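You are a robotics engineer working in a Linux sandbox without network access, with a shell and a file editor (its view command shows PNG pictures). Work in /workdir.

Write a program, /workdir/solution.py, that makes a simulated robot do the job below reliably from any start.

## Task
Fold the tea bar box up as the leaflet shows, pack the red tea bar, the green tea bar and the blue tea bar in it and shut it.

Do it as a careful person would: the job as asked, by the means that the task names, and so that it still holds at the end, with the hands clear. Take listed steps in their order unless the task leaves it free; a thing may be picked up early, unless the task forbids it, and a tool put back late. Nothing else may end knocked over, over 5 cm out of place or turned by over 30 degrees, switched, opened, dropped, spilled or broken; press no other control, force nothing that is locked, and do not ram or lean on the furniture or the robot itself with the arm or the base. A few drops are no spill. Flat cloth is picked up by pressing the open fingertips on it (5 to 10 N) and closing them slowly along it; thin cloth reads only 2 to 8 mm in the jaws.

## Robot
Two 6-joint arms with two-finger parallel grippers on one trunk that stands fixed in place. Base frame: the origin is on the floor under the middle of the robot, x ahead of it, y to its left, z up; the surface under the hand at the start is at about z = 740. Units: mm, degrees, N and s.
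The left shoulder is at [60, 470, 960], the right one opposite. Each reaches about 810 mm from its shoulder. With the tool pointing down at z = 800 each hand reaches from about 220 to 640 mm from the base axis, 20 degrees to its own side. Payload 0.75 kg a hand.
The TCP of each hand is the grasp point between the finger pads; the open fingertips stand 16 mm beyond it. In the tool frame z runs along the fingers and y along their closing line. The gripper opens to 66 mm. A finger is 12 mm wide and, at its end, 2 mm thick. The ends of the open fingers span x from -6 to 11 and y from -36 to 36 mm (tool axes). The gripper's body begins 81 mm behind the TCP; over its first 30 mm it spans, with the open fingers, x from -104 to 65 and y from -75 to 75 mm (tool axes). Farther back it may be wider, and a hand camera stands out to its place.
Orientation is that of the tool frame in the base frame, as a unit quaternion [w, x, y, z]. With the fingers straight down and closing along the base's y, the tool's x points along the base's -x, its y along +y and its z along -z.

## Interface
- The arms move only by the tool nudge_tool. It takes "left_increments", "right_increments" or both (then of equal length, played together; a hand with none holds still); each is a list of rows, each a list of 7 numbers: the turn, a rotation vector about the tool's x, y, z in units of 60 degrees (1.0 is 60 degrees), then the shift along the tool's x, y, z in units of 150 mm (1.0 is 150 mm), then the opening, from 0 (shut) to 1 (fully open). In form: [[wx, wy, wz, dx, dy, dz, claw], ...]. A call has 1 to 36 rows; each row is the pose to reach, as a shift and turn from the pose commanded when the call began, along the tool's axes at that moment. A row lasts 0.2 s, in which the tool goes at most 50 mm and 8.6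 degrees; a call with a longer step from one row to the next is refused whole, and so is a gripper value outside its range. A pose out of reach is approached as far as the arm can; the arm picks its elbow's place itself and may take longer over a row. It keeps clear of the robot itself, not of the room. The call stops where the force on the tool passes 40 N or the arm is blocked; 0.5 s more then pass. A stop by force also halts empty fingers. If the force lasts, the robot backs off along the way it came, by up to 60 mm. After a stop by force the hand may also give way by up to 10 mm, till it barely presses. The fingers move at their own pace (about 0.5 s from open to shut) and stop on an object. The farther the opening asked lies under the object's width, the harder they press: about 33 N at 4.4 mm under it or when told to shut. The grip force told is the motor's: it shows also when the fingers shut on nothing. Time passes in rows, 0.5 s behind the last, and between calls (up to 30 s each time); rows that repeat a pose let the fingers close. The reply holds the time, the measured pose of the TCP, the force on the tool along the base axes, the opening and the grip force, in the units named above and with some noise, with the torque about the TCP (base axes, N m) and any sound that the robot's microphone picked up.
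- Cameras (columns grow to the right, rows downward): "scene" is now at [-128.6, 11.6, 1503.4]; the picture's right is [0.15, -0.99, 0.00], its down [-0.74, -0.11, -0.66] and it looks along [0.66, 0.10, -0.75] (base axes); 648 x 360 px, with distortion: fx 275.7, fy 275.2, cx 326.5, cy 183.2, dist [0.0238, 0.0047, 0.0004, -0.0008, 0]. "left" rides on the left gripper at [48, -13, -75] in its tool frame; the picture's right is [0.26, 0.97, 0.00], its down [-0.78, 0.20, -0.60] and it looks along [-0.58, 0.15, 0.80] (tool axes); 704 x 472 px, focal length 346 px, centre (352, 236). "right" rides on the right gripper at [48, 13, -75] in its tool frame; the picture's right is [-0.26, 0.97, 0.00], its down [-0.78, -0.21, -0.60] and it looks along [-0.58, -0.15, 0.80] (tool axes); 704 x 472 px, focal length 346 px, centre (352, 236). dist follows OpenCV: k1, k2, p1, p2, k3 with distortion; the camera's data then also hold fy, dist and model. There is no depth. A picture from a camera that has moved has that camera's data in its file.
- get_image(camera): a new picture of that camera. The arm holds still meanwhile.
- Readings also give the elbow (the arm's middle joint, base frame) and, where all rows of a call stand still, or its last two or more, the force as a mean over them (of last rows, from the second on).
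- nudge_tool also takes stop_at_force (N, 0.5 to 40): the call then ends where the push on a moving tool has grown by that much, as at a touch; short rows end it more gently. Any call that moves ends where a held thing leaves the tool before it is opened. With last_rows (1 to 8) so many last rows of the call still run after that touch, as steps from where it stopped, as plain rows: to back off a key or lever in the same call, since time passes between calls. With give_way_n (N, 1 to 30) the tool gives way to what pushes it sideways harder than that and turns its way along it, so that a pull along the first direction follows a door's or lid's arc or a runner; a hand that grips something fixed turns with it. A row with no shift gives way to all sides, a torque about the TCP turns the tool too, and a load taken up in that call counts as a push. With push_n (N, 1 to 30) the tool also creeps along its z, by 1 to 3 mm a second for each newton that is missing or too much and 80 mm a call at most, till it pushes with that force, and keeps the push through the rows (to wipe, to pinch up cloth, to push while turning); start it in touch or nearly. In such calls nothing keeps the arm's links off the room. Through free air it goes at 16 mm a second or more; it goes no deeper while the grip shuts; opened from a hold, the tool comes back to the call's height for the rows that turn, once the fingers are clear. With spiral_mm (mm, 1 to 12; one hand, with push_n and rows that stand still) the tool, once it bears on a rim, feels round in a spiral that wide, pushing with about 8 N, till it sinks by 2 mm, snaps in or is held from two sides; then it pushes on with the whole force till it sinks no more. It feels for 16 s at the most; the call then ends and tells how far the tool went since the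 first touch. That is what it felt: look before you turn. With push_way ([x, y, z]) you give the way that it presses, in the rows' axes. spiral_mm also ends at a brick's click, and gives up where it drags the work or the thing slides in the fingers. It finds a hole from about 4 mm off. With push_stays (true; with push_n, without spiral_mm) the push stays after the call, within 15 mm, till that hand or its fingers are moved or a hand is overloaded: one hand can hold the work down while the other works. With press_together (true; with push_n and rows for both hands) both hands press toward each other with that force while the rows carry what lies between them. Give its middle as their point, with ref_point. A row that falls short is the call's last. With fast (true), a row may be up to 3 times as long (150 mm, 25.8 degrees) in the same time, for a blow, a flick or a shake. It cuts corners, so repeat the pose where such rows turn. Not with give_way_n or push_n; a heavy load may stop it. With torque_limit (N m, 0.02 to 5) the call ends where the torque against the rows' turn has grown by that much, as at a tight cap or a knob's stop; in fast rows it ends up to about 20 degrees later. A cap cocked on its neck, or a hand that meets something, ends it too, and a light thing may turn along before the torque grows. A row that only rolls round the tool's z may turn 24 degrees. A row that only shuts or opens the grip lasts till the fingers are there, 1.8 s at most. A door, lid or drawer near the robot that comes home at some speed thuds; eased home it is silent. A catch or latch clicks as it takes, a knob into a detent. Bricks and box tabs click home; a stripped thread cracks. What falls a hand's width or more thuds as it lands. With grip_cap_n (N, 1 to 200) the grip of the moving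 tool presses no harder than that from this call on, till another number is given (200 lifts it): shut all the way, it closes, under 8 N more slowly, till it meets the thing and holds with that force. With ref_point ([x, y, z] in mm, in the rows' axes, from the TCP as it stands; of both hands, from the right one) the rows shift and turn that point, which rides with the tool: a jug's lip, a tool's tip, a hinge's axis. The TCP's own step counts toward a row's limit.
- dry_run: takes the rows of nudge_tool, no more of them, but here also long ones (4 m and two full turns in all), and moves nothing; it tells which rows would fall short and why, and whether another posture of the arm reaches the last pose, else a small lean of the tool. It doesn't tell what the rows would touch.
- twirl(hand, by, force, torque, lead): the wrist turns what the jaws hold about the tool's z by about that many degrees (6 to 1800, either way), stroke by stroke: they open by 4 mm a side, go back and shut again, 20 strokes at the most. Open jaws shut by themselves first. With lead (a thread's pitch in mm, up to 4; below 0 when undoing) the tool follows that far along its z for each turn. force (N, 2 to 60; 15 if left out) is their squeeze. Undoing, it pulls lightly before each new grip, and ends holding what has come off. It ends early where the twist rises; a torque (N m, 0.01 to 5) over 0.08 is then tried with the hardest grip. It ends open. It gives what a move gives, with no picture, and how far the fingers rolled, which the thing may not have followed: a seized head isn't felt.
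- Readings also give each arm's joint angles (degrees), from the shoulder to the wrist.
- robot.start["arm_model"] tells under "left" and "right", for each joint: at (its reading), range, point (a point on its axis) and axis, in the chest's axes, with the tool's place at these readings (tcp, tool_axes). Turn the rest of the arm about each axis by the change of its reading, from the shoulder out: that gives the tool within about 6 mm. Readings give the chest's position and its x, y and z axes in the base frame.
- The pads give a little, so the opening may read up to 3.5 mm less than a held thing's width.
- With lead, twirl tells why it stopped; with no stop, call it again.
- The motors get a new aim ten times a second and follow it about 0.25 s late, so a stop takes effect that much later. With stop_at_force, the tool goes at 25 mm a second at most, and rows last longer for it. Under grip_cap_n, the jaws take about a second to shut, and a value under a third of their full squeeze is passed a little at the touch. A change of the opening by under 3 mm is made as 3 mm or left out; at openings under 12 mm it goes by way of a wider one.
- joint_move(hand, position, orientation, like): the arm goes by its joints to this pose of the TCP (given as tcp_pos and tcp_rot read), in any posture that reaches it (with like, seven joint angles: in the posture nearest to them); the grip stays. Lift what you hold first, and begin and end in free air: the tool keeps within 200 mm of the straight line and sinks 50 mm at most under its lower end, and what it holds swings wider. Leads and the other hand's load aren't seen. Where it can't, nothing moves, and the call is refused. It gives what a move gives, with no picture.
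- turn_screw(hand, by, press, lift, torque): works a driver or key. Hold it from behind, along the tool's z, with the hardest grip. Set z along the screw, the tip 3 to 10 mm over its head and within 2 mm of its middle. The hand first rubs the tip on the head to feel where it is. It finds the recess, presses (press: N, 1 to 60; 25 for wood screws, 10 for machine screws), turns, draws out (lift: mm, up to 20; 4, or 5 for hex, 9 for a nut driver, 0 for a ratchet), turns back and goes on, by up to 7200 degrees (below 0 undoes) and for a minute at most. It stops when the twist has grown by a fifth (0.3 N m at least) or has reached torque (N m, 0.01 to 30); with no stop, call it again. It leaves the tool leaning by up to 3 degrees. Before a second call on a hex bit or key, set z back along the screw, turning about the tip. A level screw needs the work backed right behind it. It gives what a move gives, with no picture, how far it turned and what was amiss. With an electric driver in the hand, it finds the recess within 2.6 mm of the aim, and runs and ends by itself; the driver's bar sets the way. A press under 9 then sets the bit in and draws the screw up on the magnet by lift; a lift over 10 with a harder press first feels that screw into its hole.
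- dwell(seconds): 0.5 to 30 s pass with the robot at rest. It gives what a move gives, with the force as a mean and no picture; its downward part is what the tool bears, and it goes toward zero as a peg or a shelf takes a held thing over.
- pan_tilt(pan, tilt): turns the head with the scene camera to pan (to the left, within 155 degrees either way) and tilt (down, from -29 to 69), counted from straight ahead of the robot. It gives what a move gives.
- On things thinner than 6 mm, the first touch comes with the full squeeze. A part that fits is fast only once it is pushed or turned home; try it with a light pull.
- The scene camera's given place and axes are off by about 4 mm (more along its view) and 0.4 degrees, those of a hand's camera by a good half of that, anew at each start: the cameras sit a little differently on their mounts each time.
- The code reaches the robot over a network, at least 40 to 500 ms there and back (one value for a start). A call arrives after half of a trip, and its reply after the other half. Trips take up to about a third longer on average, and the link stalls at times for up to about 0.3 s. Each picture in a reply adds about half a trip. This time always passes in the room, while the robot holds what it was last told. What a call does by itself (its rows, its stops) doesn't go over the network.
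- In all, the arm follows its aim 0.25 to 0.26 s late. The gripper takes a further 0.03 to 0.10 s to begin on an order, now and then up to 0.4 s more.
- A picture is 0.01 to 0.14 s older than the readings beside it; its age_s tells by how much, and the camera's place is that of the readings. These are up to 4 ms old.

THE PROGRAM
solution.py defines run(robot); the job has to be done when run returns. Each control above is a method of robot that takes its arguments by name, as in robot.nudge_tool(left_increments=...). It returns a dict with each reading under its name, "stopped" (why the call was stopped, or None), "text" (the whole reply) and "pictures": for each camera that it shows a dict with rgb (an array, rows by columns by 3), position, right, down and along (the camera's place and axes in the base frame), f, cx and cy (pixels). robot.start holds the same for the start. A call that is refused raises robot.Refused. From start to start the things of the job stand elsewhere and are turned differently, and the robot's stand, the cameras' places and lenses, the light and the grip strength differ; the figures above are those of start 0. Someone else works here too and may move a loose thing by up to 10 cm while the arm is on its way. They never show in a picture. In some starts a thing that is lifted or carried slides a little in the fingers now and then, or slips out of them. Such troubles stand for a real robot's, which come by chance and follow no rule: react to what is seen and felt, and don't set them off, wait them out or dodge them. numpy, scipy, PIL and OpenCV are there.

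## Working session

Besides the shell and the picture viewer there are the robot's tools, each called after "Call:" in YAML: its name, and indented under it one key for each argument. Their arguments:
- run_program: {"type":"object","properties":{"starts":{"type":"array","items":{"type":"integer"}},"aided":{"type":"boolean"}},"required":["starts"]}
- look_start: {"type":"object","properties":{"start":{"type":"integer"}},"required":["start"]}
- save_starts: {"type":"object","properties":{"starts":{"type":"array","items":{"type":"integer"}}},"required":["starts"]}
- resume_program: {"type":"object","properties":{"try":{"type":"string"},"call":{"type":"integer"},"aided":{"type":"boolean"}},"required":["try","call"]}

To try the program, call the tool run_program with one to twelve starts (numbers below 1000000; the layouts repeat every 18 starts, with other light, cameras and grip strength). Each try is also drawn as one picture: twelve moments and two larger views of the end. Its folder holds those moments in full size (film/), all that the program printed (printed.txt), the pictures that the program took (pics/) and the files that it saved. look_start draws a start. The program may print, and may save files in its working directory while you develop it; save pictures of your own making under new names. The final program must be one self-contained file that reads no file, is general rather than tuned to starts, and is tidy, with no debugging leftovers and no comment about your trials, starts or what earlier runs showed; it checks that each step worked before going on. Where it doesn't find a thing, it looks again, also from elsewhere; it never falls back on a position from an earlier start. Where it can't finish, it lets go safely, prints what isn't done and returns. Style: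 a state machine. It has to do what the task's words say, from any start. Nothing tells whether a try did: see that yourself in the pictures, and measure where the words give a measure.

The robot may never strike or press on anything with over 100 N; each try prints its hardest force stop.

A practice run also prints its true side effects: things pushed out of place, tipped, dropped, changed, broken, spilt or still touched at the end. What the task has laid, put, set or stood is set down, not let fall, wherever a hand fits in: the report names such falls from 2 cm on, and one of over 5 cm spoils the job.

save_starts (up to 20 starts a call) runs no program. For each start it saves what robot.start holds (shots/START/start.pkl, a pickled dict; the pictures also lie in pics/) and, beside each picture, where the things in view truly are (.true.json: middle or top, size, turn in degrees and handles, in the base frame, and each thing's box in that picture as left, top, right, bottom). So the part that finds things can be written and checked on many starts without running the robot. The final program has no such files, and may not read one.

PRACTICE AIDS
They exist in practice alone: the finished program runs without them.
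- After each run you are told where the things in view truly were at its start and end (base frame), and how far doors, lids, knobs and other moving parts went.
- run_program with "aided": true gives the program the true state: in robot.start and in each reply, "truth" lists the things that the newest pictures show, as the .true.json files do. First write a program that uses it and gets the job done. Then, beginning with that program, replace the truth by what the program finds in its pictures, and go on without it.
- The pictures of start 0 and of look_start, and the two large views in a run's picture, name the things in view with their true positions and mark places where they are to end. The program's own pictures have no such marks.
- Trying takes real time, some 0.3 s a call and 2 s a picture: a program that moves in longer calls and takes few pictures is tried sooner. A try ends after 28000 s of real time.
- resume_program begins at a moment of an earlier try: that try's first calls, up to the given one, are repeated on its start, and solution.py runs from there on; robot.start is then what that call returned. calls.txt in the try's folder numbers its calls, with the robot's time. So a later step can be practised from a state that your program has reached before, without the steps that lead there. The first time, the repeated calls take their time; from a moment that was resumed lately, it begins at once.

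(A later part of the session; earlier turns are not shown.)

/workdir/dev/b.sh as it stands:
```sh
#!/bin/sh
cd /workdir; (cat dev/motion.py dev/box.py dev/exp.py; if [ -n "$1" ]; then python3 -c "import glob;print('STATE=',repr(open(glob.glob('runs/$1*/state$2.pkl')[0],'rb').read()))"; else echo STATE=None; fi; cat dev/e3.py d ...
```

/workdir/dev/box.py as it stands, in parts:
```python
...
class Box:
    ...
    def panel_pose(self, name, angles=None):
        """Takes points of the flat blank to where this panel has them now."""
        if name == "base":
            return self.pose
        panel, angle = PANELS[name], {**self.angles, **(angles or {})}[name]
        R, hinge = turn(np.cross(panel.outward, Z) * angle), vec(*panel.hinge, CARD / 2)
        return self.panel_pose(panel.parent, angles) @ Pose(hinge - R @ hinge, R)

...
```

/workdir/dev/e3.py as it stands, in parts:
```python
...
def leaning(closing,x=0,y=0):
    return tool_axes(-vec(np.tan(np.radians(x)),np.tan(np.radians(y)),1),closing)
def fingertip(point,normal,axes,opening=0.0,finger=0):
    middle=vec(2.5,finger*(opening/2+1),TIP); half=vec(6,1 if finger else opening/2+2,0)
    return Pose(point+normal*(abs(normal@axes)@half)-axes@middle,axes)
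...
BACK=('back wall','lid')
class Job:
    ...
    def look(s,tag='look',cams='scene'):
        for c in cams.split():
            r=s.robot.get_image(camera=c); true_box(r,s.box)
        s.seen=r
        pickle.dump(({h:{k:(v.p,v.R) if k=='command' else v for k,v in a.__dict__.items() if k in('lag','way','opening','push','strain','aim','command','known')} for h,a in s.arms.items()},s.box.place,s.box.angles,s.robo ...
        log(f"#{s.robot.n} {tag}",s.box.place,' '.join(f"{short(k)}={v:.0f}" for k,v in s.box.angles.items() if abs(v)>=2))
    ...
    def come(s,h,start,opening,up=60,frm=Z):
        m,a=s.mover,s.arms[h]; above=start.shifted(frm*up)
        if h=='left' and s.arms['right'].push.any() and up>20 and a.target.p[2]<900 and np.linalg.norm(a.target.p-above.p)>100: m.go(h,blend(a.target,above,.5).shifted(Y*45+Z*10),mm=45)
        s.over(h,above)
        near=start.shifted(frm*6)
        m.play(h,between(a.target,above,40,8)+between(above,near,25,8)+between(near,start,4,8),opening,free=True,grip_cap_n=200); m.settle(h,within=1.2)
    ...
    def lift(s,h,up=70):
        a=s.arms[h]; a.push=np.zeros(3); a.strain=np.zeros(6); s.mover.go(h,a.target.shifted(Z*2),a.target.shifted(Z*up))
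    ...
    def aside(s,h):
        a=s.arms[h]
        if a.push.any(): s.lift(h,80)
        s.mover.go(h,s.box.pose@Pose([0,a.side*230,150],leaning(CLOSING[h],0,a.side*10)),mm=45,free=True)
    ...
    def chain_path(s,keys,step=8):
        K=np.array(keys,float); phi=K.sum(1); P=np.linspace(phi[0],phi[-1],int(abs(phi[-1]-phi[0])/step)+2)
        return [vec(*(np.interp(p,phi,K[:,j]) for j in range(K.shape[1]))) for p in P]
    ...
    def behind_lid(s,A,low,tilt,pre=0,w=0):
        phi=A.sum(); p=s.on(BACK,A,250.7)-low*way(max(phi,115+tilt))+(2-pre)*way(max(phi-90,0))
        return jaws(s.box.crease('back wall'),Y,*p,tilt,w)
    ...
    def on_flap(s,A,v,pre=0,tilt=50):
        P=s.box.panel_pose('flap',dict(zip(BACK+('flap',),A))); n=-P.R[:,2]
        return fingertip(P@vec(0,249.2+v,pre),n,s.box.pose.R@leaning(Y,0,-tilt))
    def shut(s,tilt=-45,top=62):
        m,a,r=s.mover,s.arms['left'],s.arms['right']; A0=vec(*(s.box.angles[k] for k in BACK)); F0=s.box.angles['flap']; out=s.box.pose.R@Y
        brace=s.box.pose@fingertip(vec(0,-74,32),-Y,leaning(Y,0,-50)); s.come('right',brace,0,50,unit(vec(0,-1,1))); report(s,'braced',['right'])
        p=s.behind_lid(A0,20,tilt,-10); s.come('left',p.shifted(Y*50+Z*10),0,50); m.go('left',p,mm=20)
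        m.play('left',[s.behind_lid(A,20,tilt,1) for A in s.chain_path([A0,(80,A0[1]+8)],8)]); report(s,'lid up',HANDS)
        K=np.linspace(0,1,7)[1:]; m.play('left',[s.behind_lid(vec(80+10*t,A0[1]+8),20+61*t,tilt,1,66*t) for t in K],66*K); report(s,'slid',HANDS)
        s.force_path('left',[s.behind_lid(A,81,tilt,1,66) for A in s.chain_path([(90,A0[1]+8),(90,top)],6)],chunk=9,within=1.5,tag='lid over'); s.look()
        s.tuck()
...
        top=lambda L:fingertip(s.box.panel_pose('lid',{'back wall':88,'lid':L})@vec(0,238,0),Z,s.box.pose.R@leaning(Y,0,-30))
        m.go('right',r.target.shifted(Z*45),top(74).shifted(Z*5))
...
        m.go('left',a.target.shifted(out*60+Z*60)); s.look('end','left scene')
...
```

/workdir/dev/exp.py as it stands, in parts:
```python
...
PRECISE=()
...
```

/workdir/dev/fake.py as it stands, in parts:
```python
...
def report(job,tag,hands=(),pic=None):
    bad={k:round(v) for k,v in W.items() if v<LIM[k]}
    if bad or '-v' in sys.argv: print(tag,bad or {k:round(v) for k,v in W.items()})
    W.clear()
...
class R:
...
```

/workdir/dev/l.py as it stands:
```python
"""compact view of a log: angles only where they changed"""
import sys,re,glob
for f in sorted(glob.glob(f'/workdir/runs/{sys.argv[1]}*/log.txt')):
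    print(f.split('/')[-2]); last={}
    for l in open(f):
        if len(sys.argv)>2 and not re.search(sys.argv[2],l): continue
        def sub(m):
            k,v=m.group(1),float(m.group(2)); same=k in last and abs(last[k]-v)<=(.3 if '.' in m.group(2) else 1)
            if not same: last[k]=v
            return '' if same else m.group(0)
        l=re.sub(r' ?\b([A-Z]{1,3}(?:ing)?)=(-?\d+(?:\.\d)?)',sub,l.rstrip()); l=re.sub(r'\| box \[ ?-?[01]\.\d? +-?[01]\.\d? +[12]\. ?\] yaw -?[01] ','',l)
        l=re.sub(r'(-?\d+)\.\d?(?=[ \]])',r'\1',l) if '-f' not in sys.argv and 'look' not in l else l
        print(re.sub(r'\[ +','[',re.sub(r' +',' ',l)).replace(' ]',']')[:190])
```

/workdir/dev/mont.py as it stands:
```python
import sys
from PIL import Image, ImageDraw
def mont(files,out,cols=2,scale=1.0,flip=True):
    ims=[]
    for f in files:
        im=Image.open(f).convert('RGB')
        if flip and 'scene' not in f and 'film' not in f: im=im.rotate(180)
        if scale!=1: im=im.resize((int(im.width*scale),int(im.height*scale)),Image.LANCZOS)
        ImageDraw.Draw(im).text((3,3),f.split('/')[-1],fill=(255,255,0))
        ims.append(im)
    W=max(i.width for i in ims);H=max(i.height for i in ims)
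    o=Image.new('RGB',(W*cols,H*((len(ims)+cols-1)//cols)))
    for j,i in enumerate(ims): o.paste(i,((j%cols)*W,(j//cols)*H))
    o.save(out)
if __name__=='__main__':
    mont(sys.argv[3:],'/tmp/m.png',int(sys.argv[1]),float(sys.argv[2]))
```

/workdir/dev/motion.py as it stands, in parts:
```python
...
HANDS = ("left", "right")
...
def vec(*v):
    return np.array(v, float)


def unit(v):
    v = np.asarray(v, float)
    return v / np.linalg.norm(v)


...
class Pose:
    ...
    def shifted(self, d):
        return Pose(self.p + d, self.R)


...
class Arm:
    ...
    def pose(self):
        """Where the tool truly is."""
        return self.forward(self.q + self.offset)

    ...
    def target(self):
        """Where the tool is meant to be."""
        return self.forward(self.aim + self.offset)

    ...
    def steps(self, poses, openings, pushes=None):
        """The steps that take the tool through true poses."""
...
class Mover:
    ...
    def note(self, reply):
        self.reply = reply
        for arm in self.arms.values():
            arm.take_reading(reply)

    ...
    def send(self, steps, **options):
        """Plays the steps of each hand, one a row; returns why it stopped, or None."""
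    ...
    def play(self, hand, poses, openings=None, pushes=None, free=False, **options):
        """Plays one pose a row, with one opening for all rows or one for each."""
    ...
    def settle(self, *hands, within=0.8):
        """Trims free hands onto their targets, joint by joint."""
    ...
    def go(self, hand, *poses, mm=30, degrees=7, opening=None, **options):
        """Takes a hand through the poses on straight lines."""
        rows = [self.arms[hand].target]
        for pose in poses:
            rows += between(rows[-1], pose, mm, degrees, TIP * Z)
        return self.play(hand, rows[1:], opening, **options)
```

```bash
cd /workdir; python3 - <<'E'
s=open('dev/e3.py').read()
i=s.index("        A=vec(90,top,F0); p=s.on_flap")
s=s[:i]+'''        s.tuck()
    def tuck(s,tilt=-45,top=62):
        m,a,r=s.mover,s.arms['left'],s.arms['right']; F0=s.box.angles['flap']; out=s.box.pose.R@Y; a.strain=np.zeros(6)
        A=vec(90,top,F0); p=s.on_flap(A,22,-8); m.go('left',s.behind_lid(A[:2],81,tilt,0,66))
        m.go('right',r.target.shifted(-out*45),p.shifted(-out*25+Z*10),p,free=True); m.settle('right')
        for K in([A,(90,top+3,85)],[(90,top+3,85),(88,top+7,112)]):
            m.play('right',[s.on_flap(A,22) for A in s.chain_path(K,6)]); report(s,f'tuck {K[-1]}',HANDS)
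        m.play('right',[s.on_flap(vec(88,top+7,112),22,3)]*2); report(s,'in',HANDS)
        for L in(73,77,81):
            m.send({'left':a.steps([s.behind_lid(vec(88,L),81,tilt,1,66)]*2,[66]*2),'right':r.steps([s.on_flap(vec(87,min(L,80),108),20,3)]*2,[0]*2)}); report(s,f'down {L}',HANDS)
        s.look('tucking','left right scene')
        m.go('right',r.target.shifted(-out*35+Z*3),mm=6); report(s,'let go',HANDS); s.look('tucked','left scene')
        top=lambda L:fingertip(s.box.panel_pose('lid',{'back wall':88,'lid':L})@vec(0,238,0),Z,s.box.pose.R@leaning(Y,0,-30))
        m.go('right',r.target.shifted(Z*45),top(74).shifted(Z*5))
        for L in(82,88,92,95): m.go('right',top(L),mm=4); report(s,f'press {L}',HANDS)
        m.go('right',r.target.shifted(Z*12),mm=3); report(s,'eased',HANDS); s.lift('right',60)
        m.go('left',a.target.shifted(out*60+Z*60)); s.look('end','left scene')
        for k in range(2): m.note(s.robot.dwell(seconds=3)); report(s,'wait')
'''
open('dev/e3.py','w').write(s)
s=open('dev/l.py').read().replace(r"(-?\d+)',sub",r"(-?\d+(?:\.\d)?)',sub").replace("int(m.group(2)); same=k in last and abs(last[k]-v)<=1","float(m.group(2)); same=k in last and abs(last[k]-v)<=(.3 if '.' in m.group(2) else 1)")
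open('dev/l.py','w').write(s)
E
cat > dev/r.py <<'E'
def run(robot):
    global PRECISE; PRECISE=('lid','back wall','flap')
    s=Job(robot,4); s.tuck()
E
dev/b.sh 053_start4 437; python3 dev/fake.py 2>&1| cut -c1-80 | grep -v '  --' | tail -5
```

```text
down 77 {'box': 1}
down 81 {'box': 1}
end {'box': 1}
438 dwell  [0.2, -0.4, 0.6] [-0.4, 0.4, -0.6] [278.7, 78.4, 1062.2] [395.3, -228
439 dwell  [0.2, -0.4, 0.6] [-0.4, 0.4, -0.6] [278.7, 78.4, 1062.2] [395.3, -228
```

Call:
resume_program:
  try: "053_start4"
  call: 437
  aided: true

```text
start 4: the program ran to its end; ended at 771 s after 30 calls; force stops 0; side effects: gs flat box flap is still touched; picture: runs/054_start4/film.png
truly, at the start (base frame, mm): tea bar box middle [404.0, 11.0, 741.0], turned -6.0 degrees; tea bar middle [405.0, -271.0, 749.0], turned 91.0 degrees; tea bar box inside top [405.0, 13.0, 743.0], turned -6.0 degrees; tea bar middle [597.0, -99.0, 749.0], turned -78.0 degrees; tea bar middle [518.0, -218.0, 749.0], turned -51.0 degrees; tea bar box left back ear middle [305.0, 115.0, 741.0], turned to 0.0 degrees (shut 90.0, open 0.0); tea bar box back wall middle [414.0, 105.0, 741.0], turned to -0.0 degrees (shut 90.0, open 0.0); tea bar box left side middle [296.0, 22.0, 741.0], turned to 0.0 degrees (shut 90.0, open 0.0); tea bar box left lid wing middle [325.0, 206.0, 741.0], turned to 0.0 degrees (shut 90.0, open 0.0); tea bar box lid middle [423.0, 193.0, 741.0], turned to -0.0 degrees (shut 90.0, open 0.0); tea bar box left front ear middle [286.0, -75.0, 741.0], turned to -0.0 degrees (shut 90.0, open 0.0); tea bar box front wall middle [395.0, -83.0, 741.0], turned to -0.0 degrees (shut 90.0, open 0.0); tea bar box right back ear middle [522.0, 93.0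, 741.0], turned to 0.0 degrees (shut 90.0, open 0.0); tea bar box right side middle [513.0, 0.0, 741.0], turned to 0.0 degrees (shut 90.0, open 0.0); tea bar box right lid wing middle [522.0, 186.0, 741.0], turned to 0.0 degrees (shut 90.0, open 0.0); tea bar box lid flap middle [431.0, 277.0, 741.0], turned to 0.0 degrees (shut 90.0, open 0.0)
truly, at the end (base frame, mm): tea bar box middle [372.0, -71.0, 741.0], turned -1.0 degrees; tea bar middle [317.0, -67.0, 752.0], turned 90.0 degrees; tea bar box lid flap middle [371.0, -120.0, 853.0], turned to 57.1 degrees (shut 90.0, open 0.0); tea bar box wall top middle [370.0, -139.0, 787.0], turned to 83.1 degrees (shut 90.0, open 0.0); tea bar box lid middle [372.0, -48.0, 823.0], turned to 64.1 degrees (shut 90.0, open 0.0); tea bar box back wall middle [374.0, 4.0, 764.0], turned to 82.2 degrees (shut 90.0, open 0.0); tea bar box inner wall middle [370.0, -135.0, 765.0], turned to 95.9 degrees (shut 90.0, open 0.0); tea bar box front wall middle [370.0, -143.0, 764.0], turned to 89.4 degrees (shut 90.0, open 0.0); tea bar box right lid wing middle [451.0, -62.0, 811.0], turned to 99.2 degrees (shut 90.0, open 0.0); tea bar box left lid wing middle [293.0, -58.0, 811.0], turned to 98.4 degrees (shut 90.0, open 0.0); tea bar box left side middle [285.0, -69.0, 764.0], turned to 89.9 degrees (shut 90.0, open 0.0); leaflet middle [703.0, 202.0, 873.0], turned -71.0 degrees
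truly, parts that move: tea bar box left back ear turns from 90 (shut) to 0 (open) degrees: 0 at the start, 0 to 91.9 on the way, 91.9 at the end; tea bar box back wall turns from 90 (shut) to 0 (open) degrees: -0 at the start, -0 to 90.7 on the way, 82.2 at the end; tea bar box left side turns from 90 (shut) to 0 (open) degrees: 0 at the start, 0 to 89.9 on the way, 89.9 at the end; tea bar box left lid wing turns from 90 (shut) to 0 (open) degrees: 0 at the start, 0 to 103.4 on the way, 98.4 at the end; tea bar box lid turns from 90 (shut) to 0 (open) degrees: -0 at the start, -0 to 79.8 on the way, 64.1 at the end; tea bar box left front ear turns from 90 (shut) to 0 (open) degrees: -0 at the start, -0 to -0 on the way, -0 at the end; tea bar box front wall turns from 90 (shut) to 0 (open) degrees: -0 at the start, -0 to 89.4 on the way, 89.4 at the end; tea bar box right back ear turns from 90 (shut) to 0 (open) degrees: 0 at the start, 0 to 93.8 on the way, 93.8 at the end
-2.5, -0.9, 0.1] [381.3, 0.6, 805.6] [372.3, -147.2, 865.0] 
440 nudge_tool ['right_increments'] [-1.5, 3.3, 2.0] [0.2, -0.4, 1.3] [381.3, 0.5, 805.6] [372.3, -147.9, 862.8] 
441 nudge_tool ['right_increments'] [-0.6, 2.8, 2.7] [0.8, 0.6, -1.5] [381.3, 0.3, 805.6] [370.1, -147.7, 862.4] 
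442 nudge_tool ['right_increments'] [-0.2, 2.3, 2.1] [-1.9, -1.1, -1.3] [381.3, 0.2, 805.6] [371.3, -146.7, 864.3] 
443 nudge_tool ['right_increments'] [-1.8, 2.2, 1.3] [0.8, -0.8, 0.1] [381.3, 0.1, 805.6] [371.7, -147.4, 863.2] 
444 nudge_tool ['right_increments'] [-1.2, 1.7, 1.3] [-1.5, -2.7, 2.4] [380.0, -0.9, 805.5] [371.6, -141.1, 837.1] 
445 nudge_tool ['right_increments'] [-1.0, 3.2, 2.1] [-1.0, -3.4, 1.9] [380.1, -0.8, 805.2] [372.5, -133.8, 827.8] 
446 nudge_tool ['right_increments'] [-1.9, 3.5, 3.3] [-1.9, -4.0, 1.0] [380.1, -0.8, 805.2] [372.8, -131.0, 826.5] 
447 nudge_tool ['left_increments', 'right_increments'] [-2.9, 6.0, 6.6] [-0.3, -2.0, 0.1] [381.5, -2.9, 803.1] [372.9, -133.4, 821.8] 
448 nudge_tool ['left_increments', 'right_increments'] [-1.7, 6.7, 6.5] [0.6, -2.4, -0.2] [382.9, -4.3, 799.6] [373.8, -133.6, 814.1] 
449 nudge_tool ['left_increments', 'right_increments'] [-2.3, 5.7, 6.7] [0.1, -2.7, -0.3] [383.3, -4.4, 796.4] [374.0, -135.0, 807.0] 
453 nudge_tool ['right_increments'] [-1.4, 2.6, 3.4] [1.3, 1.5, -1.7] [382.9, -4.6, 794.0] [369.5, -164.3, 812.8] 
456 nudge_tool ['right_increments'] [0.1, 2.0, 3.2] [-1.5, -2.5, 0.1] [382.9, -4.9, 793.8] [368.7, -121.3, 843.3] 
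457 nudge_tool ['right_increments'] [-1.5, 1.7, 0.1] [-0.3, -0.4, 6.8] [382.4, -4.9, 791.7] [372.3, -123.9, 827.6] 
458 nudge_tool ['right_increments'] [-0.4, 2.7, 1.9] [-4.0, -3.8, 18.0] [382.4, -4.9, 791.5] [373.9, -120.9, 825.9] 
459 nudge_tool ['right_increments'] [0.5, 2.7, 1.1] [-6.8, -6.0, 25.3] [382.4, -4.8, 791.2] [375.3, -118.7, 825.0] 
460 nudge_tool ['right_increments'] [-1.0, 3.5, 1.6] [-9.0, -6.8, 29.3] [382.6, -4.7, 791.2] [376.2, -117.4, 824.5] 
461 nudge_tool ['right_increments'] [-0.5, 1.3, 1.6] [0.3, 2.7, 8.1] [382.0, -5.1, 790.8] [376.0, -117.5, 824.7] 
462 nudge_tool ['right_increments'] [-0.2, 0.4, 0.6] [0.4, -0.4, -2.1] [380.5, -6.1, 790.7] [370.0, -129.3, 865.3] 
463 nudge_tool ['left_increments'] [2.1, -1.8, -1.1] [-0.4, -0.4, -1.2] [381.5, 54.6, 849.0] [370.0, -129.8, 866.0] 
466 dwell  [1.5, -1.7, -0.8] [-0.1, -0.4, -1.0] [380.1, 55.9, 849.3] [371.0, -129.4, 867.4] 
467 dwell  [1.3, -1.1, -1.2] [-0.3, 0.7, -2.3] [380.1, 56.2, 849.7] [372.0, -129.3, 868.4]
```

```bash
cd /workdir; python3 dev/l.py 054
```

```text
054_start4
738 #444 tuck (90, 65, 85): FW=89 WT=83 IW=96 L=65 F=78 NS=90 NBE=92 NWing=98 FS=90 FFE=90 FWing=99 | l tip [3 48 52] e [1 -1 1] F [-1 1 1] w 65 | r tip [2 -63 84] e [0 -2 0] F [-1 -2 2] w 0
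740 #445 tuck (88, 69, 112): L=63 F=91 | l tip [3 48 52] e [1 -1 1] F [-1 3 2] w 66 | r tip [3 -56 75] e [0 -4 -1] F [-0 -3 1] w 0.0
742 #446 in: F=96 | l tip [3 48 52] e [1 -1 1] F [-2 3 3] w 66 | r tip [3 -53 73] e [0 -4 -2] F [-1 -4 1] w 0.0
743 #447 down 73: F=96 | box [1 -2 1] yaw -1 | l tip [5 46 50] e [2 -1 7] F [-3 5 6] w 66 | r tip [3 -55 69] e [0 -4 -2] F [-0 -2 0] w 0.0
744 #448 down 77: L=65 F=102 | box [1 -3 1] yaw 0 | l tip [6 44 46] e [4 -1 7] F [-2 6 6] w 66 | r tip [4 -56 61] e [1 -3 -1] F [0 -2 -0] w 0.0
746 #449 down 81: L=68 | box [1 -3 1] yaw 0 | l tip [7 44 43] e [4 -0 7] F [-2 5 6] w 66 | r tip [4 -57 54] e [1 -4 -2] F [0 -2 -0] w 0.0
#452 tucking [374 -65 -2] BW=90 NFE=90 FBE=94
749 #453 let go: BW=90 L=70 F=56 | l tip [5 47 41] e [4 -0 5] F [-1 2 3] w 66 | r tip [-0 -83 59] e [-1 1 0] F [1 1 -1] w 0.0
#455 tucked [374 -65 -2]
754 #457 press 82: L=77 | l tip [4 47 38] e [3 -0 3] F [-1 1 0] w 65 | r tip [2 -44 74] e [-0 1 4] F [-0 -0 6] w 0.0
755 #458 press 88: BW=90 L=78 | l tip [4 47 38] e [3 -0 2] F [-0 2 1] w 65 | r tip [3 -41 72] e [1 6 15] F [-3 -4 18] w 0.0
757 #459 press 92: BW=89 L=79 NWing=100 | l tip [4 47 38] e [3 -0 2] F [0 2 1] w 65 | r tip [5 -38 72] e [2 9 23] F [-6 -6 25] w 0.0
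758 #460 press 95: BW=88 L=79 | l tip [4 47 38] e [3 -0 2] F [-1 3 1] w 65 | r tip [6 -37 71] e [3 10 28] F [-8 -7 29] w 0.0
760 #461 eased: NWing=102 | l tip [4 47 37] e [3 -0 2] F [-0 1 1] w 65 | r tip [6 -37 71] e [3 10 17] F [0 2 8] w 0.0
#465 end [371 -70 -1] BW=83 L=65 NWing=98
767 #466 wait: BW=82 L=64 | box [0 -0 1] yaw 0
771 #467 wait: L=64 | box [0 -0 1] yaw 0
```

```bash
cd /workdir; python3 - <<'E'
s=open('dev/e3.py').read()
i=s.index("    def shut(s")
s=s[:i]+'''    def shut(s,tilt=-45,low=30):
        m,a,r=s.mover,s.arms['left'],s.arms['right']; A0=vec(*(s.box.angles[k] for k in BACK)); F0=s.box.angles['flap']; out=s.box.pose.R@Y
        at=lambda y,z:s.box.pose@fingertip(vec(0,y,z),-Y,leaning(Y,0,-50))
        s.come('right',at(-73,32),0,50,unit(vec(0,-1,1))); report(s,'braced',['right'])
        lid=lambda *A:s.behind_lid(vec(*A),low,tilt,1)
        p=s.behind_lid(A0,low,tilt,-10); s.come('left',p.shifted(Y*50+Z*10),0,50); m.go('left',p,mm=20)
        m.play('left',[lid(*A) for A in s.chain_path([A0,(80,A0[1]+8),(90,45),(90,67)],8)]); report(s,'lid over',HANDS); s.look()
        s.tuck()
    def tuck(s,tilt=-45,low=30):
        m,a,r=s.mover,s.arms['left'],s.arms['right']; out=s.box.pose.R@Y
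        at=lambda y,z:s.box.pose@fingertip(vec(0,y,z),-Y,leaning(Y,0,-50)); lid=lambda *A:s.behind_lid(vec(*A),low,tilt,1)
        m.go('right',at(-105,35),at(-105,80),at(-86,88),free=True)
        m.go('right',at(-72,76),at(-62,66),mm=5); report(s,'flap pushed',HANDS)
        m.go('right',at(-56,64),mm=3); report(s,'flap in',HANDS)
        for L in(72,76,80):
            m.send({'left':a.steps([lid(90,L)]*2,[0]*2),'right':r.steps([at(-57,max(54,64-(L-67)*1.5))]*2,[0]*2)}); report(s,f'down {L}',HANDS)
        m.go('right',at(-52,54),mm=2); report(s,'flap in more',HANDS)
        s.look('tucking','right scene')
        m.go('right',at(-100,58),mm=10); report(s,'let go',HANDS); s.look('tucked')
        for L in(84,88,92,95): m.go('left',lid(90,L),mm=4); report(s,f'press {L}',HANDS)
        m.go('left',a.target.shifted(Z*18),mm=3); report(s,'eased',HANDS)
        m.go('left',a.target.shifted(out*60+Z*60)); s.look('end','left scene')
        for k in range(2): m.note(s.robot.dwell(seconds=3)); report(s,'wait')
'''
open('dev/e3.py','w').write(s)
E
cat > dev/r.py <<'E'
def run(robot):
    global PRECISE; PRECISE=('lid','back wall','flap')
    s=Job(robot,4); s.aside('right'); s.shut()
E
dev/b.sh 053_start4 388; python3 dev/fake.py 2>&1| cut -c1-80 | grep -v '  --' | tail -5
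```

```text
lid over {'box': 3}
389 dwell  [0.2, -0.4, 0.6] [-0.4, 0.4, -0.6] [278.7, 78.4, 1062.2] [395.3, -228
390 dwell  [0.2, -0.4, 0.6] [-0.4, 0.4, -0.6] [278.7, 78.4, 1062.2] [395.3, -228
```

Call:
resume_program:
  try: "053_start4"
  call: 388
  aided: true

```text
start 4: the program ran to its end; ended at 706 s after 34 calls; force stops 0; side effects: none; picture: runs/055_start4/film.png
truly, at the start (base frame, mm): tea bar box middle [404.0, 11.0, 741.0], turned -6.0 degrees; tea bar middle [405.0, -271.0, 749.0], turned 91.0 degrees; tea bar box inside top [405.0, 13.0, 743.0], turned -6.0 degrees; tea bar middle [597.0, -99.0, 749.0], turned -78.0 degrees; tea bar middle [518.0, -218.0, 749.0], turned -51.0 degrees; tea bar box left back ear middle [305.0, 115.0, 741.0], turned to 0.0 degrees (shut 90.0, open 0.0); tea bar box back wall middle [414.0, 105.0, 741.0], turned to -0.0 degrees (shut 90.0, open 0.0); tea bar box left side middle [296.0, 22.0, 741.0], turned to 0.0 degrees (shut 90.0, open 0.0); tea bar box left lid wing middle [325.0, 206.0, 741.0], turned to 0.0 degrees (shut 90.0, open 0.0); tea bar box lid middle [423.0, 193.0, 741.0], turned to -0.0 degrees (shut 90.0, open 0.0); tea bar box left front ear middle [286.0, -75.0, 741.0], turned to -0.0 degrees (shut 90.0, open 0.0); tea bar box front wall middle [395.0, -83.0, 741.0], turned to -0.0 degrees (shut 90.0, open 0.0); tea bar box right back ear middle [522.0, 93.0, 741.0], turned to 0.0 degrees (shut 90.0, open 0.0); tea bar box right side middle [513.0, 0.0, 741.0], turned to 0.0 degrees (shut 90.0, open 0.0); tea bar box right lid wing middle [522.0, 186.0, 741.0], turned to 0.0 degrees (shut 90.0, open 0.0); tea bar box lid flap middle [431.0, 277.0, 741.0],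 turned to 0.0 degrees (shut 90.0, open 0.0)
truly, at the end (base frame, mm): tea bar box middle [378.0, -62.0, 741.0], turned -3.0 degrees; tea bar box inside top [378.0, -61.0, 743.0], turned -3.0 degrees; tea bar middle [597.0, -99.0, 749.0], turned -78.0 degrees; tea bar box wall top middle [374.0, -131.0, 787.0], turned to 84.4 degrees (shut 90.0, open 0.0); tea bar box front wall middle [374.0, -134.0, 764.0], turned to 89.4 degrees (shut 90.0, open 0.0); tea bar box inner wall middle [374.0, -127.0, 765.0], turned to 94.6 degrees (shut 90.0, open 0.0); tea bar box lid flap middle [374.0, -122.0, 762.0], turned to 84.2 degrees (shut 90.0, open 0.0); tea bar box lid middle [378.0, -55.0, 783.0], turned to 95.4 degrees (shut 90.0, open 0.0); tea bar box back wall middle [382.0, 10.0, 764.0], turned to 87.4 degrees (shut 90.0, open 0.0); tea bar box right side middle [464.0, -67.0, 764.0], turned to 89.8 degrees (shut 90.0, open 0.0); tea bar box left side middle [291.0, -57.0, 764.0], turned to 89.9 degrees (shut 90.0, open 0.0); leaflet middle [703.0, 202.0, 873.0], turned -71.0 degrees
truly, parts that move: tea bar box left back ear turns from 90 (shut) to 0 (open) degrees: 0 at the start, 0 to 92.4 on the way, 92.1 at the end; tea bar box back wall turns from 90 (shut) to 0 (open) degrees: -0 at the start, -0 to 90.6 on the way, 87.4 at the end; tea bar box left side turns from 90 (shut) to 0 (open) degrees: 0 at the start, 0 to 89.9 on the way, 89.9 at the end; tea bar box left lid wing turns from 90 (shut) to 0 (open) degrees: 0 at the start, 0 to 103.4 on the way, 97.8 at the end; tea bar box lid turns from 90 (shut) to 0 (open) degrees: -0 at the start, -0 to 95.4 on the way, 95.4 at the end; tea bar box left front ear turns from 90 (shut) to 0 (open) degrees: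 -0 at the start, -0 to -0 on the way, -0 at the end; tea bar box front wall turns from 90 (shut) to 0 (open) degrees: -0 at the start, -0 to 89.4 on the way, 89.4 at the end; tea bar box right back ear turns from 90 (shut) to 0 (open) degrees: 0 at the start, 0 to 93.8 on the way, 93.8 at the end
384.7, 179.8, 962.3] [373.9, -146.2, 787.4] 
396 nudge_tool ['left_increments'] [0.5, -0.4, -0.3] [0.5, -0.3, -2.2] [382.8, 185.9, 879.0] [374.5, -145.8, 788.1] 
397 nudge_tool ['left_increments'] [-0.2, 0.3, 0.9] [0.6, -0.8, -1.8] [382.5, 186.0, 877.9] [374.7, -145.7, 788.3] 
398 nudge_tool ['left_increments'] [1.4, -0.9, -0.3] [-0.3, 0.2, -0.7] [383.5, 187.3, 877.0] [374.9, -145.5, 788.6] 
399 nudge_tool ['left_increments'] [-2.0, 1.2, 0.5] [-0.6, -0.6, -0.3] [382.4, 136.0, 867.7] [375.3, -145.5, 788.8] 
400 nudge_tool ['left_increments'] [-2.4, 3.6, 1.4] [-0.4, -0.4, -1.5] [377.0, -65.1, 842.6] [375.8, -145.1, 789.8] 
402 nudge_tool ['right_increments'] [-2.0, 2.7, 2.0] [-0.2, -0.4, -1.6] [377.0, -65.8, 842.3] [370.2, -159.6, 841.7] 
403 nudge_tool ['right_increments'] [-1.3, 2.9, 1.9] [-1.7, -2.9, 1.0] [377.1, -66.2, 842.2] [373.6, -140.3, 817.9] 
404 nudge_tool ['right_increments'] [-1.0, 3.7, 2.5] [-3.0, -4.0, 1.6] [377.2, -66.3, 842.3] [374.2, -135.2, 814.7] 
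405 nudge_tool ['left_increments', 'right_increments'] [-2.3, 4.6, 3.9] [0.5, -1.4, -1.6] [377.8, -69.8, 836.3] [374.7, -137.2, 806.6] 
406 nudge_tool ['left_increments', 'right_increments'] [-3.3, 6.3, 6.2] [-1.3, -4.8, -0.1] [379.6, -72.8, 834.1] [375.9, -138.3, 802.9] 
407 nudge_tool ['left_increments', 'right_increments'] [-3.5, 7.5, 10.6] [-1.0, -5.3, -0.4] [382.6, -76.6, 833.7] [378.3, -140.0, 802.9] 
408 nudge_tool ['right_increments'] [-1.5, 5.2, 8.0] [-1.3, -5.1, 0.0] [382.2, -77.0, 831.9] [378.5, -136.9, 801.1] 
411 nudge_tool ['right_increments'] [0.7, 0.3, 1.6] [2.4, 0.7, -2.4] [381.4, -76.4, 825.3] [372.3, -178.8, 809.8] 
413 nudge_tool ['left_increments'] [-2.3, 3.2, 2.6] [1.3, 0.7, -1.6] [381.9, -78.1, 813.9] [372.0, -179.1, 809.8] 
414 nudge_tool ['left_increments'] [-1.0, 2.6, 2.7] [1.6, 0.4, -1.2] [382.5, -80.4, 808.2] [371.9, -179.2, 809.9] 
415 nudge_tool ['left_increments'] [-1.7, 3.5, 2.4] [0.6, 0.5, -1.6] [382.4, -80.9, 800.4] [371.9, -179.2, 810.0] 
416 nudge_tool ['left_increments'] [-2.0, 2.1, 3.7] [1.2, 0.6, -1.5] [382.2, -81.8, 797.3] [371.9, -179.3, 810.1] 
417 nudge_tool ['left_increments'] [1.6, -3.0, -1.4] [1.1, 0.7, -0.9] [379.4, -79.1, 809.4] [372.0, -179.5, 810.3] 
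418 nudge_tool ['left_increments'] [2.2, -1.2, -1.6] [0.6, 1.1, 0.0] [383.9, -20.1, 870.8] [371.9, -179.5, 810.4] 
421 dwell  [2.1, -2.4, -1.1] [1.0, -0.3, -1.1] [383.2, -18.7, 870.2] [372.0, -179.7, 810.7] 
422 dwell  [1.6, -1.6, -0.8] [0.4, 0.8, -1.2] [383.2, -18.4, 870.6] [371.9, -179.9, 811.1]
```

```bash
cd /workdir; python3 dev/l.py 055
```

```text
055_start4
664 #395 braced: FW=89 WT=83 IW=96 BW=41 L=15 F=48 NS=90 NBE=92 FS=90 FFE=90 FBE=94 | r tip [4 -73 34] e [2 1 2] F [0 -0 -0] w 0.0
673 #400 lid over: BW=90 L=65 NWing=98 FWing=99 | l tip [3 -21 90] e [0 1 1] F [-2 3 1] w 0 | r tip [6 -72 36] e [4 2 4] F [-0 -0 -1] w 0.0
#401 look [373. -58.6 -2.3] BW=41 NFE=90
678 #403 flap pushed: L=65 F=82 | l tip [2 -21 90] e [0 0 0] F [-1 2 1] w 0 | r tip [4 -66 65] e [1 -3 -0] F [-1 -3 1] w 0.0
679 #404 flap in: F=91 | l tip [3 -21 90] e [0 0 0] F [-1 3 2] w 0 | r tip [4 -61 61] e [2 -4 -2] F [-2 -4 1] w 0.0
681 #405 down 72: L=69 F=89 | l tip [3 -25 84] e [1 1 3] F [-2 4 3] w 0 | r tip [5 -63 53] e [2 -5 -2] F [0 -1 -1] w 0.0
682 #406 down 76: L=70 F=90 | box [2 -1 1] yaw -1 | l tip [5 -28 82] e [3 0 8] F [-3 6 6] w 0 | r tip [6 -64 49] e [3 -6 -4] F [-1 -4 -0] w 0.0
683 #407 down 80: L=71 F=93 | box [5 -4 1] yaw -1 | l tip [8 -32 81] e [6 -1 14] F [-3 7 10] w 0 | r tip [8 -66 49] e [6 -7 -4] F [-0 -5 -0] w 0.0
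685 #408 flap in more: L=72 F=99 | box [5 -4 1] yaw -1 | l tip [8 -32 80] e [6 -2 12] F [-1 5 8] w 0 | r tip [8 -63 48] e [6 -9 -5] F [-1 -5 0] w 0.0
#410 tucking [378 -63 -3]
688 #411 let go: L=79 F=93 | l tip [2 -27 73] e [5 -1 6] F [0 0 1] w 0 | r tip [1 -101 56] e [-1 0 -1] F [2 0 -2] w 0.0
#412 tucked [377 -62 -3]
690 #413 press 84: L=86 F=90 | l tip [3 -30 61] e [0 1 1] F [-2 3 2] w 0 | r tip [1 -102 56] e [-1 -0 -1] F [1 0 -1] w 0.0
691 #414 press 88: L=89 F=89 | l tip [4 -32 56] e [1 -0 3] F [-1 2 2] w 0 | r tip [1 -102 56] e [-1 -0 -1] F [1 0 -1] w 0.0
692 #415 press 92: L=93 F=85 | l tip [4 -32 48] e [1 -0 2] F [-1 3 2] w 0 | r tip [1 -102 56] e [-1 -0 -1] F [0 0 -1] w 0.0
694 #416 press 95: L=95 F=84 | l tip [3 -33 45] e [1 -1 5] F [-2 2 3] w 0 | r tip [1 -102 57] e [-1 -0 -1] F [1 0 -1] w 0.0
696 #417 eased: | l tip [0 -31 57] e [-1 1 -0] F [1 -2 -1] w 0 | r tip [1 -102 57] e [-1 -0 -0] F [1 0 -0] w 0.0
#420 end [377 -62 -3] BW=87
702 #421 wait: BW=87 | box [0 0 1] yaw 0
706 #422 wait: | box [0 0 1] yaw 0
```

```bash
cd /workdir; python3 dev/mont.py 2 1 $(ls runs/055_start4/pics/*_left.png | tail -1) $(ls runs/055_start4/pics/*_scene.png | tail -1); ls -la /tmp/cal.pkl; python3 /tmp/b.py 2>&1 | cut -c1-230; python3 - <<'E'
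import pickle,json,numpy as np
np.set_printoptions(precision=1,suppress=True,linewidth=200)
for n in (0,1,2,7,13):
    s=pickle.load(open(f'shots/{n}/start.pkl','rb')); p=s['pictures']['scene']
    print(n,s['chest position'],s['head pan, tilt'],{k:(np.array(v) if not isinstance(v,str) else v) for k,v in p.items() if k in('position','f','fy','cx','cy','age_s')},s['pictures']['left']['f'],s['pictures']['left']['cx'],list(s['pictures']['left']))
print(list(s))
E
```

```text
-rw-r--r-- 1 agent agent 6985910 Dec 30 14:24 /tmp/cal.pkl
004_start0 left 20 [ 47.59 -12.15 -74.1 ] [0.46 0.32 0.25] tau [ 0.    7.46  2.98 -0.07 -0.09  0.  ] [0.   0.98 0.23 0.13 0.15 0.01]
[0, 0, 0] cost 80 rot [0.08 0.1  0.06] tcp [0.33 0.34 0.44] off [ 0.73 -0.02  0.13 -2.49  0.42  0.26] comp [ 0.  0.  0. -0.] bl [-0.  0. -0. -0.] cam [ 0.2  -0.4   0.01 -1.57 -1.18  2.3 ] 
[1, 0, 0] cost 71 rot [0.09 0.09 0.06] tcp [0.36 0.36 0.36] off [ 0.71 -0.14 -0.27 -2.5   0.32  0.22] comp [ 0.    0.19 -0.01 -0.14] bl [-0.  0.  0. -0.] cam [ 0.2  -0.38  0.01 -1.52 -1.24  2.32] 
[1, 1, 0] cost 66 rot [0.08 0.09 0.06] tcp [0.35 0.35 0.36] off [ 0.71 -0.15 -0.25 -2.48  0.39  0.2 ] comp [ 0.01  0.17 -0.16 -0.07] bl [-0.02 -0.03  0.06  0.01] cam [ 0.2  -0.37  0.01 -1.53 -1.23  2.65] 
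   joint resid [0.06 0.14 0.27 0.09 0.21 0.12] corr with cmd err [ 0.15 -0.1  -0.19 -0.45 -0.26 -0.18]
[1, 1, 1] cost 59 rot [0.07 0.09 0.06] tcp [0.36 0.34 0.31] off [ 0.72 -0.46 -0.47 -2.75  0.48  0.2 ] comp [ 0.07  0.14 -0.7  -0.2 ] bl [-0.05 -0.05  0.07  0.01] cam [ 0.2  -0.38  0.01 -1.41 -1.23  2.16] [-0.29 -0.41  0.12 -0.44 -
004_start0 right 22 [ 47.96  12.42 -75.64] [0.46 0.41 0.31] tau [ 0.    8.24  3.18 -0.04  0.    0.  ] [0.   0.64 0.15 0.22 0.11 0.01]
[0, 0, 0] cost 139 rot [0.35 0.33 0.2 ] tcp [0.39 0.52 1.09] off [ 1.41  0.54 -0.29 -3.03 -1.11 -1.43] comp [-0. -0. -0.  0.] bl [-0.  0.  0. -0.] cam [ 0.1  -0.14 -0.05  0.86  0.51 -1.05] 
[1, 0, 0] cost 132 rot [0.35 0.32 0.2 ] tcp [0.37 0.53 1.04] off [ 1.4   0.79 -0.92 -3.02 -1.15 -1.44] comp [-0.04  0.23  0.17 -0.05] bl [ 0.  0.  0. -0.] cam [ 0.11 -0.13 -0.05  0.91  0.46 -0.8 ] 
[1, 1, 0] cost 131 rot [0.35 0.32 0.2 ] tcp [0.36 0.53 1.04] off [ 1.41  0.69 -0.82 -3.03 -1.12 -1.44] comp [-0.04  0.22  0.14 -0.16] bl [ 0.08 -0.09  0.02  0.02] cam [ 0.11 -0.14 -0.05  0.89  0.44 -0.63] 
   joint resid [0.07 0.77 1.33 0.14 0.82 0.66] corr with cmd err [ 0.18 -0.28 -0.33  0.19 -0.31 -0.24]
[1, 1, 1] cost 129 rot [0.35 0.32 0.2 ] tcp [0.37 0.53 1.05] off [ 1.4   0.43 -0.55 -3.14 -1.12 -1.42] comp [ 0.    0.1  -0.06  0.09] bl [ 0.05 -0.06  0.03  0.01] cam [ 0.1  -0.13 -0.05  0.99  0.47 -0.98] [-0.17 -0.29 -0.1  -0.18 
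004_start4 left 22 [ 47.61 -12.92 -73.98] [0.42 0.3  0.27] tau [ 0.    7.9   3.1  -0.1  -0.06  0.  ] [0.   0.81 0.24 0.15 0.12 0.01]
[0, 0, 0] cost 103 rot [0.11 0.11 0.11] tcp [0.54 0.42 0.49] off [ 0.52  0.13 -0.17 -0.58 -0.8   1.93] comp [-0.  0.  0. -0.] bl [ 0. -0. -0. -0.] cam [-0.12  0.09 -0.05  1.72  1.05 -3.47] 
[1, 0, 0] cost 86 rot [0.12 0.1  0.12] tcp [0.57 0.43 0.38] off [ 0.49 -0.04 -0.69 -0.61 -0.93  1.91] comp [ 0.    0.24  0.01 -0.2 ] bl [-0.  0.  0. -0.] cam [-0.09  0.12 -0.05  1.84  1.03 -3.52] 
[1, 1, 0] cost 85 rot [0.12 0.1  0.12] tcp [0.56 0.44 0.38] off [ 0.49 -0.04 -0.62 -0.6  -0.93  1.91] comp [ 0.01  0.24 -0.11 -0.23] bl [-0.   -0.07  0.04  0.01] cam [-0.09  0.12 -0.05  1.84  1.02 -3.5 ] 
   joint resid [0.09 0.2  0.38 0.12 0.28 0.21] corr with cmd err [0.03 0.12 0.31 0.18 0.21 0.14]
[1, 1, 1] cost 82 rot [0.12 0.1  0.12] tcp [0.52 0.47 0.39] off [ 0.5   0.07 -0.31 -0.61 -0.95  1.95] comp [-0.03  0.21 -0.12 -0.34] bl [ 0.01 -0.03  0.04  0.02] cam [-0.08  0.13 -0.05  1.69  1.07 -2.95] [ 0.31  0.16 -0.22  0.   -
004_start4 right 22 [ 47.37  12.99 -75.5 ] [0.41 0.54 0.29] tau [ 0.    7.83  3.08  0.02 -0.02 -0.  ] [0.   0.73 0.16 0.2  0.15 0.01]
[0, 0, 0] cost 113 rot [0.13 0.14 0.08] tcp [0.47 0.63 0.46] off [ 0.76  0.18 -0.43 -0.29 -1.33  4.02] comp [ 0.  0. -0.  0.] bl [-0. -0.  0. -0.] cam [-0.    0.01  0.04 -2.5  -1.    4.17] 
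[1, 0, 0] cost 107 rot [0.12 0.15 0.08] tcp [0.48 0.64 0.45] off [ 0.74  0.08 -0.55 -0.3  -1.35  4.01] comp [-0.01  0.08  0.33  0.1 ] bl [ 0.  0.  0. -0.] cam [ 0.01  0.02  0.04 -2.49 -1.03  4.73] 
[1, 1, 0] cost 104 rot [0.12 0.16 0.08] tcp [0.49 0.64 0.45] off [ 0.75  0.01 -0.47 -0.31 -1.31  4.02] comp [-0.    0.07  0.3   0.23] bl [ 0.   -0.05  0.04 -0.01] cam [ 0.    0.02  0.04 -2.52 -1.02  5.07] 
   joint resid [0.12 0.21 0.48 0.17 0.25 0.22] corr with cmd err [ 0.22 -0.02 -0.06  0.19 -0.07 -0.32]
[1, 1, 1] cost 103 rot [0.13 0.16 0.07] tcp [0.47 0.65 0.43] off [ 0.75  0.22 -0.42 -0.3  -1.33  4.03] comp [-0.04  0.1   0.31  0.15] bl [ 0.02 -0.05  0.03 -0.01] cam [ 0.    0.02  0.04 -2.62 -1.01  5.41] [ 0.21  0.22 -0.07  0.   
0 [0.1, 0.1, 959.9] [8.4, 48.4] {'position': array([-128.6,   11.6, 1503.4]), 'f': array(275.7), 'cx': array(326.5), 'cy': array(183.2), 'fy': array(275.2), 'age_s': array(0.)} 346.3 352.0 ['position', 'right', 'down', 'along', 'f', 'cx', 'cy', 'age_s', 'rgb']
1 [0.0, -0.1, 959.8] [-0.4, 61.7] {'position': array([-141.7,   -0.4, 1486.6]), 'f': array(231.4), 'cx': array(326.5), 'cy': array(183.2), 'fy': array(231.), 'age_s': array(0.1)} 346.3 352.0 ['position', 'right', 'down', 'along', 'f', 'cx', 'cy', 'age_s', 'rgb']
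2 [0.0, 0.0, 960.1] [-19.2, 45.1] {'position': array([-129.5,  -27.1, 1508. ]), 'f': array(224.1), 'cx': array(326.5), 'cy': array(183.2), 'fy': array(223.7), 'age_s': array(0.)} 346.3 352.0 ['position', 'right', 'down', 'along', 'f', 'cx', 'cy', 'age_s', 'rgb']
7 [0.1, -0.2, 959.8] [-5.9, 48.5] {'position': array([-128.3,   -8. , 1503.2]), 'f': array(271.8), 'cx': array(326.5), 'cy': array(183.2), 'fy': array(271.3), 'age_s': array(0.1)} 346.3 352.0 ['position', 'right', 'down', 'along', 'f', 'cx', 'cy', 'age_s', 'rgb']
13 [0.1, -0.1, 960.0] [-15.8, 59.3] {'position': array([-141.5,  -18.5, 1489.3]), 'f': array(214.9), 'cx': array(326.5), 'cy': array(183.2), 'fy': array(214.4), 'age_s': array(0.)} 346.3 352.0 ['position', 'right', 'down', 'along', 'f', 'cx', 'cy', 'age_s', 'rgb']
['stopped', 'text', 'time', 'left_tcp_pos', 'left_tcp_rot', 'left_force', 'left_moment', 'left_grip_width', 'left_gripper_force', 'left_joint angles', 'left_elbow', 'right_tcp_pos', 'right_tcp_rot', 'right_force', 'right_moment', 'right_grip_width', 'right_gripper_force', 'right_joint angles', 'right_elbow', 'chest position', 'chest axes', 'head pan, tilt', 'pictures', 'arm_model']
```

View /tmp/m.png

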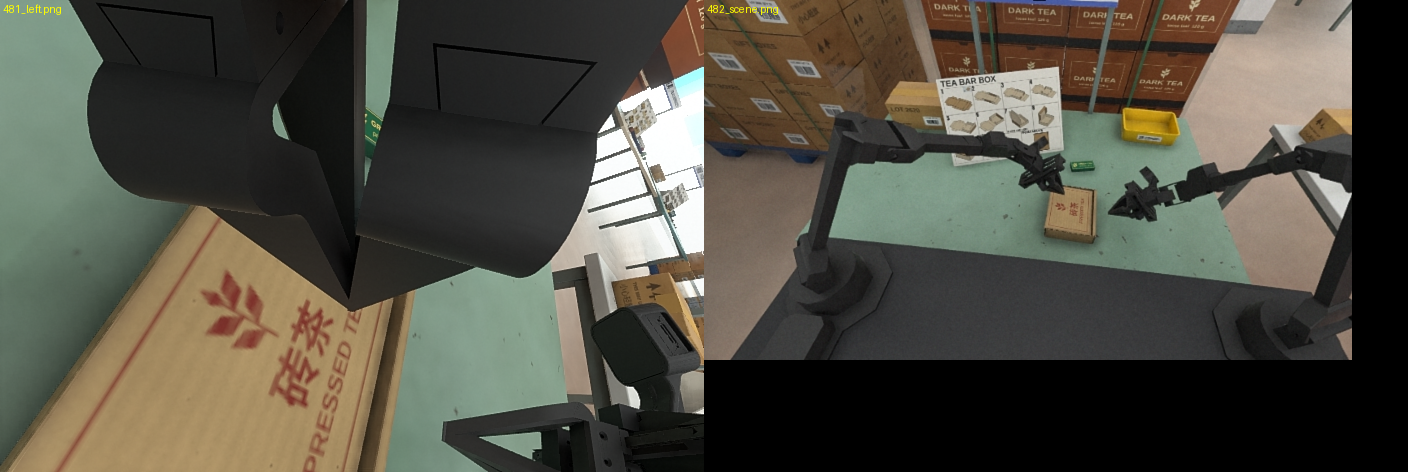

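Call:
save_starts:
  starts: [31,25,38,46,57,64,77,89,102,113,124,135]

```text
shots/31: start.pkl, pics/000_scene.true.json, pics/000_right.true.json, pics/000_left.true.json
shots/25: start.pkl, pics/000_scene.true.json, pics/000_right.true.json, pics/000_left.true.json
shots/38: start.pkl, pics/000_scene.true.json, pics/000_right.true.json, pics/000_left.true.json
shots/46: start.pkl, pics/000_scene.true.json, pics/000_right.true.json, pics/000_left.true.json
shots/57: start.pkl, pics/000_scene.true.json, pics/000_right.true.json, pics/000_left.true.json
shots/64: start.pkl, pics/000_scene.true.json, pics/000_right.true.json, pics/000_left.true.json
shots/77: start.pkl, pics/000_scene.true.json, pics/000_right.true.json, pics/000_left.true.json
shots/89: start.pkl, pics/000_scene.true.json, pics/000_right.true.json, pics/000_left.true.json
shots/102: start.pkl, pics/000_scene.true.json, pics/000_right.true.json, pics/000_left.true.json
shots/113: start.pkl, pics/000_scene.true.json, pics/000_right.true.json, pics/000_left.true.json
shots/124: start.pkl, pics/000_scene.true.json, pics/000_right.true.json, pics/000_left.true.json
shots/135: start.pkl, pics/000_scene.true.json, pics/000_right.true.json, pics/000_left.true.json
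```

```bash
cd /workdir; python3 - <<'E'
import json,glob
for n in range(18):
    for c in('scene','left','right'):
        d=json.load(open(f'shots/{n}/pics/000_{c}.true.json')); d=d if isinstance(d,list) else d.get('things',d)
        L=[t for t in d if t['name']=='leaflet']
        if L: print(n,{k:v for k,v in L[0].items() if k not in('name','box')}); break
print({t['name'] for n in range(18) for t in (lambda d:d if isinstance(d,list) else d['things'])(json.load(open(f'shots/{n}/pics/000_scene.true.json'))) if 'box' not in t['name']})
E
python3 dev/mont.py 2 1 shots/13/pics/000_scene.png shots/31/pics/000_scene.png shots/7/pics/000_scene.png shots/25/pics/000_scene.png
```

```text
13 {'centre': [616.0, 200.0, 873.0], 'size': [420.0, 193.0, 265.0], 'yaw': -97.0, 'tilt': 0, 'foot_top_z': [740.0, 1005.0]}
15 {'centre': [727.0, 208.0, 873.0], 'size': [420.0, 193.0, 265.0], 'yaw': -86.0, 'tilt': 0, 'foot_top_z': [740.0, 1005.0]}
17 {'centre': [699.0, 237.0, 873.0], 'size': [420.0, 193.0, 265.0], 'yaw': -101.0, 'tilt': 0, 'foot_top_z': [740.0, 1005.0]}
{'leaflet', 'seconds bin', 'tea bar'}
```

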